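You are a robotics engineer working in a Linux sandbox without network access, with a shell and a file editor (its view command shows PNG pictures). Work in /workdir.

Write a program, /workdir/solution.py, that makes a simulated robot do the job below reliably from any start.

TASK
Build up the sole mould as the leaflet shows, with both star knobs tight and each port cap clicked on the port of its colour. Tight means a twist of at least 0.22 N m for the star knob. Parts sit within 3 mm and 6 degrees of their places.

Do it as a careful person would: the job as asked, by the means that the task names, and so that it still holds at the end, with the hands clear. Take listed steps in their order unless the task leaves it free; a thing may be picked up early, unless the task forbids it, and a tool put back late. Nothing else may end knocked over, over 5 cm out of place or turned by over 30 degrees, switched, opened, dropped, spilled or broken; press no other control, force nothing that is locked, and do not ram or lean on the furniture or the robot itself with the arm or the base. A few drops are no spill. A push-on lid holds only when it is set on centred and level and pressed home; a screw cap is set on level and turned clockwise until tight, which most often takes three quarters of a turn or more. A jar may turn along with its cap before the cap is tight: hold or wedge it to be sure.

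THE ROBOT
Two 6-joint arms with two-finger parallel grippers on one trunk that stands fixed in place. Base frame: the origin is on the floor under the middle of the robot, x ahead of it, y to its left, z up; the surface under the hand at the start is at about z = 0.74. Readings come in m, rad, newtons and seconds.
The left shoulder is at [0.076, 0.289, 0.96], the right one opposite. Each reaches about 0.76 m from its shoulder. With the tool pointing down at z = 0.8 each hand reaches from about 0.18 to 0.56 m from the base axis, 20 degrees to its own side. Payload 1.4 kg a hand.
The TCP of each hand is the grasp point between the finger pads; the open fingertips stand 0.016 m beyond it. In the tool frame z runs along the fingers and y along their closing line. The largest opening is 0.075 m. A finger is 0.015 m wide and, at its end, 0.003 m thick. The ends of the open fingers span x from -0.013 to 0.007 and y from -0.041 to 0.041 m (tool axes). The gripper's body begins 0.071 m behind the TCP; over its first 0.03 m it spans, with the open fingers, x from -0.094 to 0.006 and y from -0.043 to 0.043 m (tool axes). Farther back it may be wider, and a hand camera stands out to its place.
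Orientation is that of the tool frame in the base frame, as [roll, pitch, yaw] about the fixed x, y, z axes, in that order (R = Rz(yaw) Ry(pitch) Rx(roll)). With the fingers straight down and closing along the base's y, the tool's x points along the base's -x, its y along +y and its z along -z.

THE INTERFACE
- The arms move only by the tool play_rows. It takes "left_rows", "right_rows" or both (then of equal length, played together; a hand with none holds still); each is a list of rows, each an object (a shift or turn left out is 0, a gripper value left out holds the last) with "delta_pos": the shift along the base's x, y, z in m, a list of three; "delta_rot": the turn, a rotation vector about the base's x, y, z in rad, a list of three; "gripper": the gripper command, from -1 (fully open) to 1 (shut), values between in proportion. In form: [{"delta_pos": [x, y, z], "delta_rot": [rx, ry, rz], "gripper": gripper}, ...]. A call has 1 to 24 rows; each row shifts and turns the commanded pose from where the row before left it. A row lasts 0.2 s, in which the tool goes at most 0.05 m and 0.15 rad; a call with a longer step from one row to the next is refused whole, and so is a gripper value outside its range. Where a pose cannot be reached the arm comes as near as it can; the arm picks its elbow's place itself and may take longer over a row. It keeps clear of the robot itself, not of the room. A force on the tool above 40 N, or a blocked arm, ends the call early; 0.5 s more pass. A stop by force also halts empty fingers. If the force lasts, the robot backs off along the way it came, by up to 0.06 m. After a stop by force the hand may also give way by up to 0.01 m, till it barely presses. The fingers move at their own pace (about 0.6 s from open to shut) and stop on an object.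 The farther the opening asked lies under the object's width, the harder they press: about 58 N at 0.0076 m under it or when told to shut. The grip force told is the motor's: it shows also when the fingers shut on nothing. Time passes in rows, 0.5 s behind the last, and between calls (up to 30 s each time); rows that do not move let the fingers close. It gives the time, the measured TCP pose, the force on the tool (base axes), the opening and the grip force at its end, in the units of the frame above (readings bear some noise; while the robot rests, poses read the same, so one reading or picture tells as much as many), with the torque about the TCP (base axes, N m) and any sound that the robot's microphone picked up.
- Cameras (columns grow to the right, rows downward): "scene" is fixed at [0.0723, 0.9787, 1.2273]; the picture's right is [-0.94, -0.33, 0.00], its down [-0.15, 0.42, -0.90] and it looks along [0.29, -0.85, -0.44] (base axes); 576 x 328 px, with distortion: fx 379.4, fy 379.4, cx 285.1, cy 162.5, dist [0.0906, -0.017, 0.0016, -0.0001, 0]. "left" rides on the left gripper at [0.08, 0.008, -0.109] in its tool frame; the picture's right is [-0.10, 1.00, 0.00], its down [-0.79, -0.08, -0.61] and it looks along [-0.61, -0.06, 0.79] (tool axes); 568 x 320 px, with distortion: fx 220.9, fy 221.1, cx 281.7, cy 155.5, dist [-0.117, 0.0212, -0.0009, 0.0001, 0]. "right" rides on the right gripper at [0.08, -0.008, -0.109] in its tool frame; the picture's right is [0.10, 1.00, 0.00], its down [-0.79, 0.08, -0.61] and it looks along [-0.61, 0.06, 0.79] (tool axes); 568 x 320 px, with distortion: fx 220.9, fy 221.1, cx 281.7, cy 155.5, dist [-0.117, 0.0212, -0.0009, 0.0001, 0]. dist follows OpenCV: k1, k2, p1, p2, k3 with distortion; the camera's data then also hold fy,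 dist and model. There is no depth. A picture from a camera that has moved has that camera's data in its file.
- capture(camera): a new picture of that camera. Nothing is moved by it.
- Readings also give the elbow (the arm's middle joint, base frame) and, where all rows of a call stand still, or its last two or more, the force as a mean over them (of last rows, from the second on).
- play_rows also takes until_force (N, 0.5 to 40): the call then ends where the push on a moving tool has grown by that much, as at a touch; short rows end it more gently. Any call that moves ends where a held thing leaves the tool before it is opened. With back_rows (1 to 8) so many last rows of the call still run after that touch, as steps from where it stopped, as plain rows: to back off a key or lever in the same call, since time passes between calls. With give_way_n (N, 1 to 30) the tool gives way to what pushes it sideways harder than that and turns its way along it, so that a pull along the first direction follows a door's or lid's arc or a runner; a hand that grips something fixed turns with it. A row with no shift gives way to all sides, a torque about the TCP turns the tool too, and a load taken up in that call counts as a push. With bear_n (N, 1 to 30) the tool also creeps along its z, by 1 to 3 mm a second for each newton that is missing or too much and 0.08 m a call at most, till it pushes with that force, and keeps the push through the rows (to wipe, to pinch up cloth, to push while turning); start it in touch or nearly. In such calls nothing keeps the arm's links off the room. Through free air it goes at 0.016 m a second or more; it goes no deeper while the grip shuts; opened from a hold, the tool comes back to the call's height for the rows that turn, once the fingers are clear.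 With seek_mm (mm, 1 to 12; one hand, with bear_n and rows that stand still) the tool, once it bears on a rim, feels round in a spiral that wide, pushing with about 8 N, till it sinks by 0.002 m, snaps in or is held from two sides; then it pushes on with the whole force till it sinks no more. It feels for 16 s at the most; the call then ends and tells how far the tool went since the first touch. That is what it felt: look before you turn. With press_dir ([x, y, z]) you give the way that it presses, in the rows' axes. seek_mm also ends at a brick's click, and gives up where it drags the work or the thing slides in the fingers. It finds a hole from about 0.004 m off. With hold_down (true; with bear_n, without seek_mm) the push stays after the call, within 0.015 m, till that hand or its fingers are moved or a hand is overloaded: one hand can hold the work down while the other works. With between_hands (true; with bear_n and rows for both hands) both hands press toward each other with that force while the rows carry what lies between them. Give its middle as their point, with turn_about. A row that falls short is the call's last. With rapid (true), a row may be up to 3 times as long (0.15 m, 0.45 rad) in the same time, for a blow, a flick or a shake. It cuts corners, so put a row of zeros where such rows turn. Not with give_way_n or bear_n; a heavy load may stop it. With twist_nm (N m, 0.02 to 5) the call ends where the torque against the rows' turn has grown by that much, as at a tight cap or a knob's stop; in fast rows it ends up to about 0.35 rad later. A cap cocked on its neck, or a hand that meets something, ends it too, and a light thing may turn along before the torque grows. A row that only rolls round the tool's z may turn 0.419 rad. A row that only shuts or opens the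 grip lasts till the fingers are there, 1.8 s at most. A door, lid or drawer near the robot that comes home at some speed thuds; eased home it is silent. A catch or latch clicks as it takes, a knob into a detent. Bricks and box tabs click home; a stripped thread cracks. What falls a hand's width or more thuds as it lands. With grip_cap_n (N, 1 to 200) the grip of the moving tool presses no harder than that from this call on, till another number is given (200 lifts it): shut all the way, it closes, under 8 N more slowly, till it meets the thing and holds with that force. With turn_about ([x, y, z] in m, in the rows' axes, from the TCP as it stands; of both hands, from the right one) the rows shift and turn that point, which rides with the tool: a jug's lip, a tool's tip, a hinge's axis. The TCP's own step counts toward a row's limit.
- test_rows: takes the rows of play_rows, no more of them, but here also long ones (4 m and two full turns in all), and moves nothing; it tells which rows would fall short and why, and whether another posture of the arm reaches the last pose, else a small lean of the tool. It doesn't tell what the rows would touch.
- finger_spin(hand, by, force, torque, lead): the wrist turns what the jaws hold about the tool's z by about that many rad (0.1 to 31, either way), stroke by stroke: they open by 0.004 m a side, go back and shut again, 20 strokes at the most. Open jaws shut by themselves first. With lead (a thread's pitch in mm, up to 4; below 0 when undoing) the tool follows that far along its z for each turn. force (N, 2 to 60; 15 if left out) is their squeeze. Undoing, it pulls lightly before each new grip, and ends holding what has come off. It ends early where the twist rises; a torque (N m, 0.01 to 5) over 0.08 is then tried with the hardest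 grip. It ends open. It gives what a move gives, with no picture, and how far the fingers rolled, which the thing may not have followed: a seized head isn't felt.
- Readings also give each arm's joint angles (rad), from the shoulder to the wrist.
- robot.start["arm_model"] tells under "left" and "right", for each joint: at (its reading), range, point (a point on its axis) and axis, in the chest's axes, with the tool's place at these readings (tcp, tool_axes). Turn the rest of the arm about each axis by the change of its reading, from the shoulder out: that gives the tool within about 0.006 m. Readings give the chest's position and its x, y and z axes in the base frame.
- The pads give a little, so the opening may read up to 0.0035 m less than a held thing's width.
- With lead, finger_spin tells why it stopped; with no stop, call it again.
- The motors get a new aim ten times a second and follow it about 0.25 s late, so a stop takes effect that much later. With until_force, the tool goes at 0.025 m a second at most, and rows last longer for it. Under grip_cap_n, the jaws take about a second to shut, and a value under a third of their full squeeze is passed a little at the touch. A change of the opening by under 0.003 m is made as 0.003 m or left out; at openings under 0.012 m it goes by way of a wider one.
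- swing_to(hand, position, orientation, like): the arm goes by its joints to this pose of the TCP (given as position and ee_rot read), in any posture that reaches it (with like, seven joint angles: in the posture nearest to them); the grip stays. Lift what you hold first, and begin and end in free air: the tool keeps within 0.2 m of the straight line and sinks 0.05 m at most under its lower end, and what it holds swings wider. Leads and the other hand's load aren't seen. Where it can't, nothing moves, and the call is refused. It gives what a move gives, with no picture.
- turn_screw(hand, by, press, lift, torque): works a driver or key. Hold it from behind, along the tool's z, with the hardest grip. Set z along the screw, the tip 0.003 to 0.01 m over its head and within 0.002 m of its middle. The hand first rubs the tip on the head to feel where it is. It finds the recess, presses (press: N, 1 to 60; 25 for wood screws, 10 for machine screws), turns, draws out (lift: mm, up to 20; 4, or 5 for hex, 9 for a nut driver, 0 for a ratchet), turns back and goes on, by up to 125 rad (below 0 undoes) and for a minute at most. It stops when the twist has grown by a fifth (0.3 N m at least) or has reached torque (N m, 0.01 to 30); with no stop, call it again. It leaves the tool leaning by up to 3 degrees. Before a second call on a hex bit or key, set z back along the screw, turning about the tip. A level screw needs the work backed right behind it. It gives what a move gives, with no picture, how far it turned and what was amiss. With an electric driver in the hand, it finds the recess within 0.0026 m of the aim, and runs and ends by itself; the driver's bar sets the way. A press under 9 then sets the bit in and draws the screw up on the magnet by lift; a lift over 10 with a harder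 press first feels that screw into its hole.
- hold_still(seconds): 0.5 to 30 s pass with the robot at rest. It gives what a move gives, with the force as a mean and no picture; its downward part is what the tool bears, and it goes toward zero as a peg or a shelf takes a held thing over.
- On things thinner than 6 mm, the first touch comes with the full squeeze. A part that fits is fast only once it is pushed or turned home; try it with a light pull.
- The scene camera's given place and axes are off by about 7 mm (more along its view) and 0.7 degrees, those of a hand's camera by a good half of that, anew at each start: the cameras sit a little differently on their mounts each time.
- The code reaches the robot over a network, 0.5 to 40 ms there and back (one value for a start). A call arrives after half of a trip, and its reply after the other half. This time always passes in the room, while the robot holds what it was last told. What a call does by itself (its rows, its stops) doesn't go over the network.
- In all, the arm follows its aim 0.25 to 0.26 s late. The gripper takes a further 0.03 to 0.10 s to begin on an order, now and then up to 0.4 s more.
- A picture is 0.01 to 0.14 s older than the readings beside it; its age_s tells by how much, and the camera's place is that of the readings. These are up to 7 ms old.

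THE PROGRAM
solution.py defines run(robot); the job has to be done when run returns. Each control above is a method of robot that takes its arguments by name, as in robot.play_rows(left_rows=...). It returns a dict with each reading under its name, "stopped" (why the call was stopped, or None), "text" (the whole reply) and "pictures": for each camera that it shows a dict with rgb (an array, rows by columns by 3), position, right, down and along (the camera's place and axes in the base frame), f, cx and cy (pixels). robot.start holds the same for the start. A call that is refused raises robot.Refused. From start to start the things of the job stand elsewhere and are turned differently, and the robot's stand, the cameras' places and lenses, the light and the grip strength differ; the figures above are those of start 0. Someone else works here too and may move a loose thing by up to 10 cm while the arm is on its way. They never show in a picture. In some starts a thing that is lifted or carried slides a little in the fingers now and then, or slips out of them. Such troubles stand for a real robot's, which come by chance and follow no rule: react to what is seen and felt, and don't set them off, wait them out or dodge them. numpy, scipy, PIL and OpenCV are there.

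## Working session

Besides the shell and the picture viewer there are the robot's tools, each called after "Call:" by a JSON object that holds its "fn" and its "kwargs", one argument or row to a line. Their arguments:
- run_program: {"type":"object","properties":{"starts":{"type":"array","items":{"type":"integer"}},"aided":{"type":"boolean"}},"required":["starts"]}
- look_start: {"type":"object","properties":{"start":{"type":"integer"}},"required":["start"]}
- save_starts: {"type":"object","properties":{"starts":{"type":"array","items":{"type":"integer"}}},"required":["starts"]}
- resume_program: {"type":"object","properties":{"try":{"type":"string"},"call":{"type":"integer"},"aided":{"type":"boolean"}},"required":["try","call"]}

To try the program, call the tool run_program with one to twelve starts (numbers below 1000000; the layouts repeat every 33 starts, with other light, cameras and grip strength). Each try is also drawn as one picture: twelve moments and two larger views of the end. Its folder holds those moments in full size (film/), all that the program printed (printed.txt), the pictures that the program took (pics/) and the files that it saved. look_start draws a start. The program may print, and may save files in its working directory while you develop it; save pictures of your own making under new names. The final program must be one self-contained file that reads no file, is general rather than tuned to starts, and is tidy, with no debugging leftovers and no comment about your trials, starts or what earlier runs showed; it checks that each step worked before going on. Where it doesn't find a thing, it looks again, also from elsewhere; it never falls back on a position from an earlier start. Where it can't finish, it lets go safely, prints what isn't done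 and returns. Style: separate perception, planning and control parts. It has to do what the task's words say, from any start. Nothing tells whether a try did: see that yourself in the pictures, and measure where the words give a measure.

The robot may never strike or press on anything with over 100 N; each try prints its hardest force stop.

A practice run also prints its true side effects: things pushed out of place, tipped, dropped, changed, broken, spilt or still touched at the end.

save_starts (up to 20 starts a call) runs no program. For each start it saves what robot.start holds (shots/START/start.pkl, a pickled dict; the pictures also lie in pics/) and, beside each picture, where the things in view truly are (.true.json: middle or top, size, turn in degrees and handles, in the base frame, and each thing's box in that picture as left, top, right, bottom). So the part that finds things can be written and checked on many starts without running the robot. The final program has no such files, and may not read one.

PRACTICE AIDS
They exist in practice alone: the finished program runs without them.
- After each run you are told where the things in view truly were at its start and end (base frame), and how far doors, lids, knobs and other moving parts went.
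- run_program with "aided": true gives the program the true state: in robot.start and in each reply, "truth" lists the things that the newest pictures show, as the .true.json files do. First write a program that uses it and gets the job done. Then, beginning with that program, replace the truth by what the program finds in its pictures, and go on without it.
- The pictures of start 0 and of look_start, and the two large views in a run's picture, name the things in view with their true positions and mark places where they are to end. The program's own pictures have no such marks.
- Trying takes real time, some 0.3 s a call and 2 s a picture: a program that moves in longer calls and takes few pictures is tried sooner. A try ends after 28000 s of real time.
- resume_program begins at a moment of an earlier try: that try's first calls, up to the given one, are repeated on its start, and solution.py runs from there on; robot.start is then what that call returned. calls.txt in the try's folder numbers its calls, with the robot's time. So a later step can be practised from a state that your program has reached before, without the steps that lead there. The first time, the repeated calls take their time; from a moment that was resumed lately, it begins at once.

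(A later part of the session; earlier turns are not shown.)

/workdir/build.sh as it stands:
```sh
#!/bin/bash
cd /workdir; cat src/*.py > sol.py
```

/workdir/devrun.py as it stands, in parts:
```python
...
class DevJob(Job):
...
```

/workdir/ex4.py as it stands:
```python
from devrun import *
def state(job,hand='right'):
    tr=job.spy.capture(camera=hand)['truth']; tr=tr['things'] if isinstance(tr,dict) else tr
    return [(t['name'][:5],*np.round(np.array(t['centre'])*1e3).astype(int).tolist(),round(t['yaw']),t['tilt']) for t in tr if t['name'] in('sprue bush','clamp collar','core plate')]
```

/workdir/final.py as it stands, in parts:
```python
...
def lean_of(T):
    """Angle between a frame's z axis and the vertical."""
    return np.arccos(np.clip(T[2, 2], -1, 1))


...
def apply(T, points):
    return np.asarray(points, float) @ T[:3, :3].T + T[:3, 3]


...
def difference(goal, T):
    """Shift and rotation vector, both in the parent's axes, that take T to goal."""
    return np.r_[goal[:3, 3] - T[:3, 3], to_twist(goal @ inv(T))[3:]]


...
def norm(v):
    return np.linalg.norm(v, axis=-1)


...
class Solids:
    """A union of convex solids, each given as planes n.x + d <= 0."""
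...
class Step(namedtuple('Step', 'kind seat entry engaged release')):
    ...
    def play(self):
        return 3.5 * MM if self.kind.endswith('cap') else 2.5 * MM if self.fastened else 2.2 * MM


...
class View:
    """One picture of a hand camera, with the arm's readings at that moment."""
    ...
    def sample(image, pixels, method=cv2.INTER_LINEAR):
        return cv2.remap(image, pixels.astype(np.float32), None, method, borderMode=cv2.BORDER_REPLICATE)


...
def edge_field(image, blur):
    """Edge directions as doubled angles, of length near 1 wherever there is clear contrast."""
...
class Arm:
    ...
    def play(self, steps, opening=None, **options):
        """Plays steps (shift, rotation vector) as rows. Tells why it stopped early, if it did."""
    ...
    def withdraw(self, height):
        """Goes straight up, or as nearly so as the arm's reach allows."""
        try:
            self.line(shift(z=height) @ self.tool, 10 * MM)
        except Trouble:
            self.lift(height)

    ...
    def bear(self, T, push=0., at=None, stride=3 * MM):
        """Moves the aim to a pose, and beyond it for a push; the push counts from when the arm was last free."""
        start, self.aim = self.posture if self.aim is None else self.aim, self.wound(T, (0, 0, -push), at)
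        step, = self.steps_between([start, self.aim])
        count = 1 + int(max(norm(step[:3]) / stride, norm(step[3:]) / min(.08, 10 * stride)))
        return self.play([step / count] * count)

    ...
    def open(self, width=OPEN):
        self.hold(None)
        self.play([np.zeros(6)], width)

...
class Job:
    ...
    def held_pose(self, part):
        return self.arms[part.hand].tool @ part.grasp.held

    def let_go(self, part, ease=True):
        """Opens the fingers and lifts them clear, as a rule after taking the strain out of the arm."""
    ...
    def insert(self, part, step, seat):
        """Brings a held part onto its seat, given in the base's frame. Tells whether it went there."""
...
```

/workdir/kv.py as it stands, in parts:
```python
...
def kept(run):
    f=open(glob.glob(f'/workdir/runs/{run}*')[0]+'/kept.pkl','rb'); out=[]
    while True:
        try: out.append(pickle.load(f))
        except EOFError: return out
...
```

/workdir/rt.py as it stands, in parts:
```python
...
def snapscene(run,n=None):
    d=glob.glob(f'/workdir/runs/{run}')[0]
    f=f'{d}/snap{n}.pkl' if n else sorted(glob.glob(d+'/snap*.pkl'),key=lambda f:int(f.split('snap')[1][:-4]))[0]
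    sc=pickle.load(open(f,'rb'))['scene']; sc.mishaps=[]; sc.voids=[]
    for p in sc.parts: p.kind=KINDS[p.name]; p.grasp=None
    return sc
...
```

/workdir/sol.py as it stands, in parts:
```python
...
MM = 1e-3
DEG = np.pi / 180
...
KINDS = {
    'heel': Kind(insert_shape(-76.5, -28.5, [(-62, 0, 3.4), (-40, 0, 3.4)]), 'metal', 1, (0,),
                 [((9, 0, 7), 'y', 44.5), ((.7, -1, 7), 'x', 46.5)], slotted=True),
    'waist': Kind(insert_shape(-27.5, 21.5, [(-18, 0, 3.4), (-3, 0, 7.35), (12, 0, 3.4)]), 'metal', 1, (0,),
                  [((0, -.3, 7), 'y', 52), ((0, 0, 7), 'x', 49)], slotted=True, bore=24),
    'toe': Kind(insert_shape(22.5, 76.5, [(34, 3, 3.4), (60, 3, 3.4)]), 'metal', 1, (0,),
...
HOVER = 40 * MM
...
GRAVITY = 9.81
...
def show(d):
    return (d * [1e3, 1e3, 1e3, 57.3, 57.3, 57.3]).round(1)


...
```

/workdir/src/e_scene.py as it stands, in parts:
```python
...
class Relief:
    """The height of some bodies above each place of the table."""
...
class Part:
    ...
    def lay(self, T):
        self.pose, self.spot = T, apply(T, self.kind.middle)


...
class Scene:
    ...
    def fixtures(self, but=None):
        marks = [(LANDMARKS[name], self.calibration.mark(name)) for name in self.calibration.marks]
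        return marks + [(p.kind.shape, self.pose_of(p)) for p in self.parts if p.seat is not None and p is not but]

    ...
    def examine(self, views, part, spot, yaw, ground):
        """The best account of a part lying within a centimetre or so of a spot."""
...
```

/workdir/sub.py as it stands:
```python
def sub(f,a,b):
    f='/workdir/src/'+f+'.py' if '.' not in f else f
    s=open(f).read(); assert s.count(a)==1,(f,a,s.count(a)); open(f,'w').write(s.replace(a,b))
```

View /workdir/v/a.png

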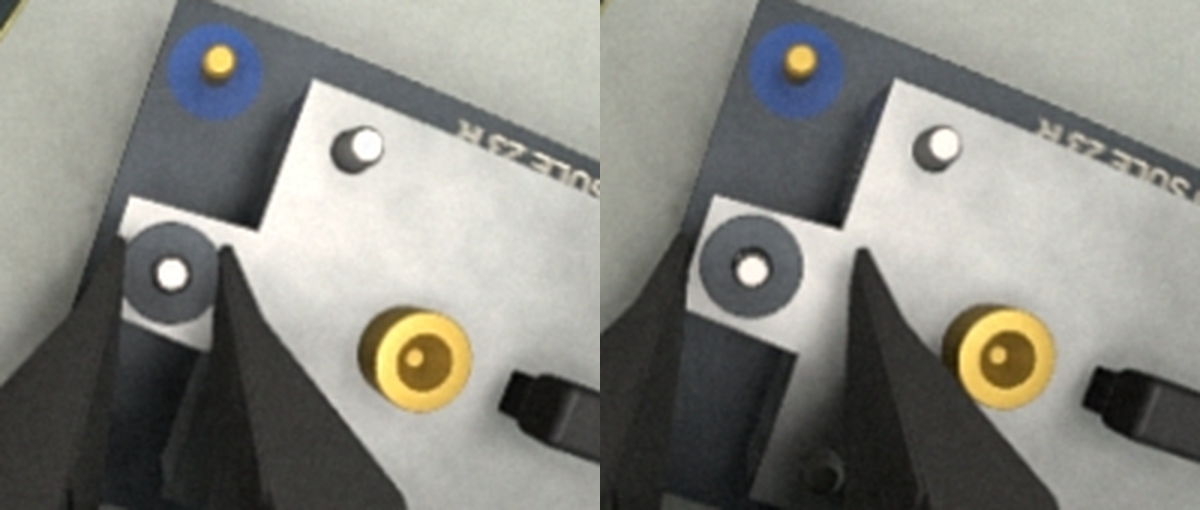

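```bash
cd /workdir && cat > solution.py <<'E'
import sys; sys.path.insert(0,'/workdir')
from ex4 import *
def run(robot):
    job=DevJob(robot,('054_start125',926)); arm=job.arms['right']; T0=arm.tool
    def st(t): print(t,state(job)[1:],show(difference(arm.tool,T0))[:3],arm.reply['right_wrist_force'])
    arm.play([np.zeros(6)]*8); st('wait')
    for w in (.026,.030,.034,.038):
        arm.open(w); st(w); arm.play([np.zeros(6)]*3); st('..')
    arm.withdraw(.04); st('up')
E
```

```text
(no output)
```

Call:
{"fn": "resume_program", "kwargs": {
  "try": "runs/054_start125",
  "call": 975,
  "aided": true
}}

```text
start 125: the program ran to its end; ended at 1148 s after 20 calls; force stops 0; side effects: none; picture: runs/056_start125/film.png
truly, at the start (base frame, m): mould base middle [0.437, 0.218, 0.775], turned -165.0 degrees; outer side ring middle [0.305, 0.534, 0.76], turned 86.0 degrees; inner side ring middle [0.432, 0.521, 0.76], turned -91.0 degrees; core plate middle [0.539, 0.518, 0.774], turned -91.0 degrees; heel insert middle [0.358, -0.029, 0.754], turned -28.0 degrees; waist insert middle [0.362, -0.1, 0.754], turned -90.0 degrees; toe insert middle [0.362, -0.183, 0.754], turned -90.0 degrees; vent plug middle [0.415, 0.01, 0.755], turned -158.0 degrees; guide pin middle [0.565, 0.0, 0.777], turned -90.0 degrees; guide pin middle [0.565, -0.042, 0.777], turned -90.0 degrees; guide pin middle [0.565, -0.084, 0.777], turned -90.0 degrees; guide pin middle [0.565, -0.126, 0.777], turned -90.0 degrees; sprue bush middle [0.649, -0.135, 0.751], turned 16.0 degrees; clamp collar middle [0.447, -0.082, 0.752], turned 124.0 degrees; clamp collar middle [0.43, -0.183, 0.752], turned 94.0 degrees; star knob middle [0.486, 0.053, 0.757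], turned -3.0 degrees
truly, at the end (base frame, m): mould base middle [0.437, 0.218, 0.775], turned -165.0 degrees; outer side ring middle [0.43, 0.245, 0.774], turned -165.0 degrees; inner side ring middle [0.444, 0.191, 0.774], turned -165.0 degrees; core plate middle [0.436, 0.218, 0.8], turned -165.0 degrees; guide pin middle [0.503, 0.28, 0.775], turned -154.0 degrees; guide pin middle [0.348, 0.238, 0.775], turned -154.0 degrees; guide pin middle [0.525, 0.198, 0.775], turned -153.0 degrees; sprue bush middle [0.388, 0.205, 0.797], turned 94.0 degrees; clamp collar middle [0.546, 0.248, 0.798], turned -76.0 degrees; clamp collar middle [0.328, 0.188, 0.798], turned 139.0 degrees; star knob middle [0.486, 0.053, 0.757], turned -3.0 degrees; star knob middle [0.497, -0.084, 0.76], turned -90.0 degrees; blue port cap middle [0.462, -0.128, 0.757], turned 55.0 degrees; mould plate board middle [0.459, 0.52, 0.75], turned -91.0 degrees; mould parts board middle [0.449, -0.1, 0.751], turned -90.0 degrees; mould leaflet middle [0.756, 0.158, 0.873], turned -97.0 degrees
wait [('sprue', 388, 205, 797, 94, 0), ('clamp', 546, 248, 798, -76, 0), ('clamp', 328, 188, 798, 140, 0)] [0. 0. 0.] [-1.1, -1.0, 3.3]
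0.026 [('sprue', 388, 205, 797, 94, 0), ('clamp', 546, 248, 798, -76, 0), ('clamp', 328, 188, 798, 140, 0)] [-0.   0.3  0.1] [-0.5, -1.5, 2.1]
.. [('sprue', 388, 205, 797, 94, 0), ('clamp', 546, 248, 798, -76, 0), ('clamp', 328, 188, 798, 140, 0)] [-0.   0.3  0.1] [-0.4, -1.5, 2.3]
0.03 [('sprue', 388, 205, 797, 94, 0), ('clamp', 546, 248, 798, -76, 0), ('clamp', 328, 188, 798, 140, 0)] [0.7 0.1 0.2] [-0.7, -1.0, 2.6]
.. [('sprue', 388, 205, 797, 94, 0), ('clamp', 546, 248, 798, -76, 0), ('clamp', 328, 188, 798, 140, 0)] [0.7 0.1 0.2] [-1.1, -0.9, 2.3]
0.034 [('sprue', 388, 205, 797, 94, 0), ('clamp', 546, 248, 798, -76, 0), ('clamp', 328, 188, 798, 140, 0)] [0.8 0.4 0.2] [0.0, -0.9, 2.0]
.. [('sprue', 388, 205, 797, 94, 0), ('clamp', 546, 248, 798, -76, 0), ('clamp', 328, 188, 798, 140, 0)] [0.8 0.4 0.2] [-0.2, 0.3, 2.8]
0.038 [('sprue', 388, 205, 797, 94, 0), ('clamp', 546, 248, 798, -76, 0), ('clamp', 328, 188, 798, 140, 0)] [0.6 0.3 0.1] [-1.0, -1.4, 2.2]
.. [('sprue', 388, 205, 797, 94, 0), ('clamp', 546, 248, 798, -76, 0), ('clamp', 328, 188, 798, 140, 0)] [0.6 0.3 0.1] [-0.9, -0.8, 2.1]
up [('sprue', 388, 205, 797, 94, 0), ('clamp', 546, 248, 798, -76, 0), ('clamp', 328, 188, 798, 139, 0)] [-3.3 -8.1 22.3] [0.1, 0.3, -0.5]
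```

```bash
cd /workdir && cat > ed8.py <<'E'
from sub import sub
sub('h_job','''    def let_go(self, part, ease=True):
        """Opens the fingers and lifts them clear, as a rule after taking the strain out of the arm."""
        arm = self.arms[part.hand]
        if ease:
            arm.bear(arm.tool, part.kind.mass * GRAVITY)
        part.lay(self.held_pose(part))
        part.hand = None
        arm.open(min(part.grasp.opening, part.grasp.width + 14 * MM))
        arm.withdraw(HOVER)
''','''    def let_go(self, part, pressing=False):
        """Opens the fingers and lifts them clear, as a rule after taking the strain out of the arm.

        Fingers that keep pressing open in small steps, so that their tips do not jerk what lies below.
        """
        arm = self.arms[part.hand]
        if not pressing:
            arm.bear(arm.tool, part.kind.mass * GRAVITY)
        part.lay(self.held_pose(part))
        part.hand = None
        for width in np.linspace(arm.width, min(part.grasp.opening, part.grasp.width + 14 * MM), 5 if pressing else 2)[1:]:
            arm.open(width)
        arm.withdraw(HOVER)
''')
sub('h_job',"self.let_go(part, ease=part.name != 'collar')","self.let_go(part, pressing=part.name == 'collar')")
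sub('d_vision','''        self.offsets, self.strength = np.zeros((2, len(seen)))
''','''        self.offsets, self.strength = np.zeros((2, len(seen)))
        self.boost = shape.boost
''')
sub('d_vision','field = View.sample(edge_field(image, blur), pixels','field = View.sample(edge_field(image * self.boost, blur), pixels')
sub('d_vision','contrast = 75 * slope / np.sqrt','contrast = 75 * self.boost * slope / np.sqrt')
sub('b_robot','''    """A rigid body: solids for clearance and occlusion, edges for fitting. Built in mm."""

    def __init__(self):
        self.solids = Solids([])
''','''    """A rigid body: solids for clearance and occlusion, edges for fitting, and a boost for faint ones. Built in mm."""

    def __init__(self, boost=1.):
        self.boost, self.solids = boost, Solids([])
''')
E
python ed8.py && ./build.sh && sed -n 386,420p src/e_scene.py && cat > a11.py <<'E'
from rt import *
import re
from multiprocessing import Pool
def one(d):
    run=d.split('/')[-1]; snaps=sorted(int(f.split('snap')[1][:-4]) for f in glob.glob(f'runs/{run}/snap*.pkl')); out=[]
    for n,tag,name,V,T in kept(run):
        if tag!='inspect' or name!='knob': continue
        sc=snapscene(run,max([s for s in snaps if s<n] or snaps[:1])); kind=KINDS['knob']; spot=apply(T,kind.middle)
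        part=min([p for p in sc.parts if p.name=='knob' and p.seat is None] or [p for p in sc.parts if p.name=='knob'],key=lambda p:9 if p.spot is None else norm(p.spot-spot)); part.pose=None; part.seat=None
        row=f'{run[-12:]} {n} {len(V)}'; shares=[]
        for b in (1,1.5,2):
            kind.shape.boost=b
            f=sc.examine(V,part,spot,None,Relief(sc.fixtures())); shares.append(f.share if f else 0)
            row+=' | '+('-' if not f else f's{f.share:.2f} p{f.paint:.2f} c{f.contrast:.2f} l{lean_of(f.pose)/DEG:.0f} d{norm(apply(f.pose,kind.middle)-spot)*1e3:.1f}')
        out.append((shares[0],row))
    return out
if __name__=='__main__':
    with Pool(2) as P: R=sum(P.map(one,sorted(glob.glob('/workdir/runs/054_*'))+sorted(glob.glob('/workdir/runs/044_*'))),[])
    R.sort(); print(len(R)); print('\n'.join(r for s,r in R[:48]))
E
time python a11.py
```

```text
    def settle_fit(self, views, kind, T, surroundings, ground):
        """Fits a part that rests near pose T. On uneven ground it may lean."""
        corners = apply(T, kind.corners)
        level = np.ptp(ground.widened(4 * MM).at(corners)) < MM and abs(corners[:, 2].min() - ground.at(corners[0])) < 2 * MM
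        finds = [fit_pose(views, kind.shape, T, doubt_about(T, kind.middle, (3, 3, .4), (.4, .4, 8)), surroundings)]
        if not level:
            lean = min(12., .012 / kind.radius / DEG / 2)
            doubt = doubt_about(T, kind.middle, (2.5, 2.5, 3), (lean, lean, min(5., lean)))
            T = search_pose(views, kind.shape, T, doubt, surroundings, (2.5, 1.5, 1))
            finds.append(fit_pose(views, kind.shape, T, doubt, surroundings, (3, 2, 1.5)))
        flat_find, *leaning = (self.judge(views, kind, fit, surroundings) for fit in finds)
        return leaning[0] if leaning and leaning[0].score > 1.1 * flat_find.score + 2 else flat_find

    def examine(self, views, part, spot, yaw, ground):
        """The best account of a part lying within a centimetre or so of a spot."""
        kind = part.kind
        levels = ground.levels(spot * (1, 1, 0) + grid_points(-1, 1, -1, 1, .25) * min(kind.radius, .04))
        point = np.r_[spot[:2], levels[0] + kind.middle[2]]
        surroundings = self.surroundings(point, kind.radius, part)
        views = self.best_views(views, kind, point, surroundings)
        probes = [Probe(view, kind, point, surroundings) for view in views[:3]]
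        shifts, step, guesses = grid_points(-12, 12, -12, 12, 1.5) * MM, min(18 * DEG, 4 * MM / kind.radius), []
        shifts = shifts[norm(shifts) < 13.5 * MM]
        for level, prop, pitch in itertools.product(levels if views else [], kind.props, kind.rests):
            for a in kind.yaws(pitch, step) if yaw is None else yaw + np.add.outer((0, np.pi), (-step, 0, step)).ravel():
                T = kind.resting(*spot[:2], level + prop, a, pitch)
                score = sum(probe.scores(T, shifts) for probe in probes)
                T = shift(*shifts[score.argmax()]) @ T
                if ground.bears(kind, T, 6 * MM):
                    guesses.append((score.max(), pitch, T))
        guesses.sort(key=lambda guess: -guess[0])
        guesses = guesses[:2] + [g for g in guesses[2:] if kind.symmetry == 1 or g[1] not in (guesses[0][1], guesses[1][1])][:1]
        finds = [self.settle_fit(views, kind, T, surroundings, ground) for score, _, T in guesses if score > .6 * guesses[0][0] > 0]
        if kind.ends:
            over = shift(*kind.middle) @ turn(1, np.pi) @ shift(*-kind.middle)
132
044_start83 1558 2 | - | s0.27 p0.29 c0.11 l58 d14.3 | s0.34 p0.30 c0.11 l58 d14.1
044_start83 1567 2 | - | - | -
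044_start83 1614 2 | - | - | -
044_start83 1621 2 | - | - | -
044_start83 1629 2 | - | - | -
044_start83 1910 2 | - | - | s0.38 p0.40 c0.12 l58 d8.0
044_start91 1193 2 | - | s0.27 p0.25 c0.30 l58 d16.3 | s0.40 p0.47 c0.12 l58 d17.7
044_start91 1200 2 | - | - | -
044_start91 1207 2 | - | - | s0.33 p0.15 c0.11 l58 d13.1
044_start91 1215 2 | - | - | -
044_start91 1221 2 | - | s0.39 p0.65 c0.20 l69 d25.9 | s0.54 p0.58 c0.24 l64 d33.0
044_start91 1249 3 | - | s0.25 p0.35 c0.15 l55 d16.7 | s0.39 p0.38 c0.12 l56 d17.5
044_start91 1256 2 | - | - | s0.45 p0.74 c0.14 l55 d24.6
044_start91 1264 2 | - | s0.27 p0.65 c0.20 l27 d10.8 | s0.39 p0.72 c0.11 l60 d11.2
044_start91 1272 2 | - | s0.32 p0.43 c0.35 l62 d0.4 | s0.41 p0.53 c0.16 l58 d33.4
044_start91 1277 3 | - | - | -
044_start91 1290 3 | - | s0.34 p0.67 c0.19 l50 d18.6 | s0.39 p0.69 c0.17 l50 d23.6
044_start91 1394 2 | - | - | s0.30 p0.92 c0.36 l58 d13.8
044_start91 1410 2 | - | - | -
044_start91 1425 2 | - | s0.29 p0.52 c0.10 l90 d31.7 | s0.36 p0.52 c0.10 l90 d31.7
044_start91 1538 4 | - | s0.43 p0.66 c0.21 l52 d19.2 | s0.41 p0.47 c0.17 l67 d12.9
044_start91 1545 2 | - | - | s0.38 p0.88 c0.28 l58 d14.2
044_start91 1560 2 | - | s0.31 p0.03 c0.17 l90 d18.6 | s0.43 p0.07 c0.02 l58 d13.1
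044_start91 1569 2 | - | - | s0.31 p0.44 c0.11 l15 d19.6
044_start92 113 2 | - | - | -
044_start92 123 2 | - | - | -
044_start92 141 2 | - | - | -
054_start125 1026 2 | - | s0.36 p0.68 c0.35 l90 d6.3 | s0.46 p0.68 c0.33 l90 d6.3
054_start125 1047 2 | - | s0.34 p0.77 c0.33 l90 d9.0 | s0.36 p0.78 c0.33 l90 d9.0
054_start125 1062 2 | - | - | -
054_start125 1069 2 | - | s0.21 p0.73 c0.30 l58 d14.5 | s0.22 p0.73 c0.30 l58 d14.5
054_start125 1101 2 | - | s0.55 p0.72 c0.34 l90 d5.3 | s0.55 p0.72 c0.34 l90 d5.3
054_start125 1108 2 | - | s0.23 p0.43 c0.15 l58 d9.7 | s0.33 p0.42 c0.17 l59 d12.0
054_start125 1122 2 | - | - | s0.32 p0.01 c0.04 l90 d17.2
054_start125 1240 3 | - | s0.40 p0.78 c0.37 l90 d0.3 | s0.41 p0.78 c0.36 l90 d0.3
054_start125 1244 4 | - | s0.42 p0.71 c0.33 l90 d0.3 | s0.44 p0.71 c0.33 l90 d0.4
054_start125 1352 3 | - | s0.43 p0.80 c0.35 l90 d0.1 | s0.48 p0.80 c0.35 l90 d0.1
054_start125 1356 4 | - | s0.42 p0.72 c0.32 l90 d0.2 | s0.43 p0.72 c0.31 l90 d0.1
054_start125 1347 2 | s0.19 p0.71 c0.29 l58 d6.6 | s0.46 p0.91 c0.42 l90 d0.1 | s0.54 p0.92 c0.40 l90 d0.1
054_start125 1115 2 | s0.20 p0.56 c0.13 l47 d11.2 | s0.36 p0.54 c0.23 l55 d12.0 | s0.42 p0.49 c0.22 l54 d3.8
044_start91 1535 3 | s0.22 p0.27 c0.17 l83 d22.0 | s0.31 p0.30 c0.22 l52 d21.9 | s0.40 p0.34 c0.17 l70 d13.1
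044_start92 131 2 | s0.23 p0.11 c0.06 l58 d0.9 | s0.27 p0.11 c0.06 l58 d1.0 | -
054_start125 1076 2 | s0.23 p0.47 c0.15 l16 d12.5 | s0.30 p0.47 c0.13 l12 d11.5 | s0.44 p0.47 c0.12 l45 d10.8
054_start125 1055 2 | s0.24 p0.00 c0.02 l58 d14.2 | s0.29 p0.00 c0.02 l58 d14.2 | s0.34 p0.01 c0.16 l58 d15.6
044_start92 104 2 | s0.25 p0.03 c0.13 l90 d11.9 | s0.32 p0.03 c0.15 l90 d12.0 | s0.40 p0.03 c0.14 l90 d11.8
054_start125 1129 2 | s0.26 p0.44 c0.15 l47 d1.2 | s0.38 p0.39 c0.18 l48 d0.7 | s0.47 p0.39 c0.19 l51 d6.5
044_start91 1418 2 | s0.27 p0.29 c0.25 l58 d31.4 | s0.41 p0.34 c0.19 l52 d32.9 | s0.41 p0.32 c0.20 l66 d31.3
044_start91 1553 2 | s0.29 p0.46 c0.29 l51 d7.7 | s0.40 p0.44 c0.37 l58 d2.0 | s0.46 p0.44 c0.35 l58 d2.2
real	3m13.790s
user	5m6.926s
sys	0m3.882s
```

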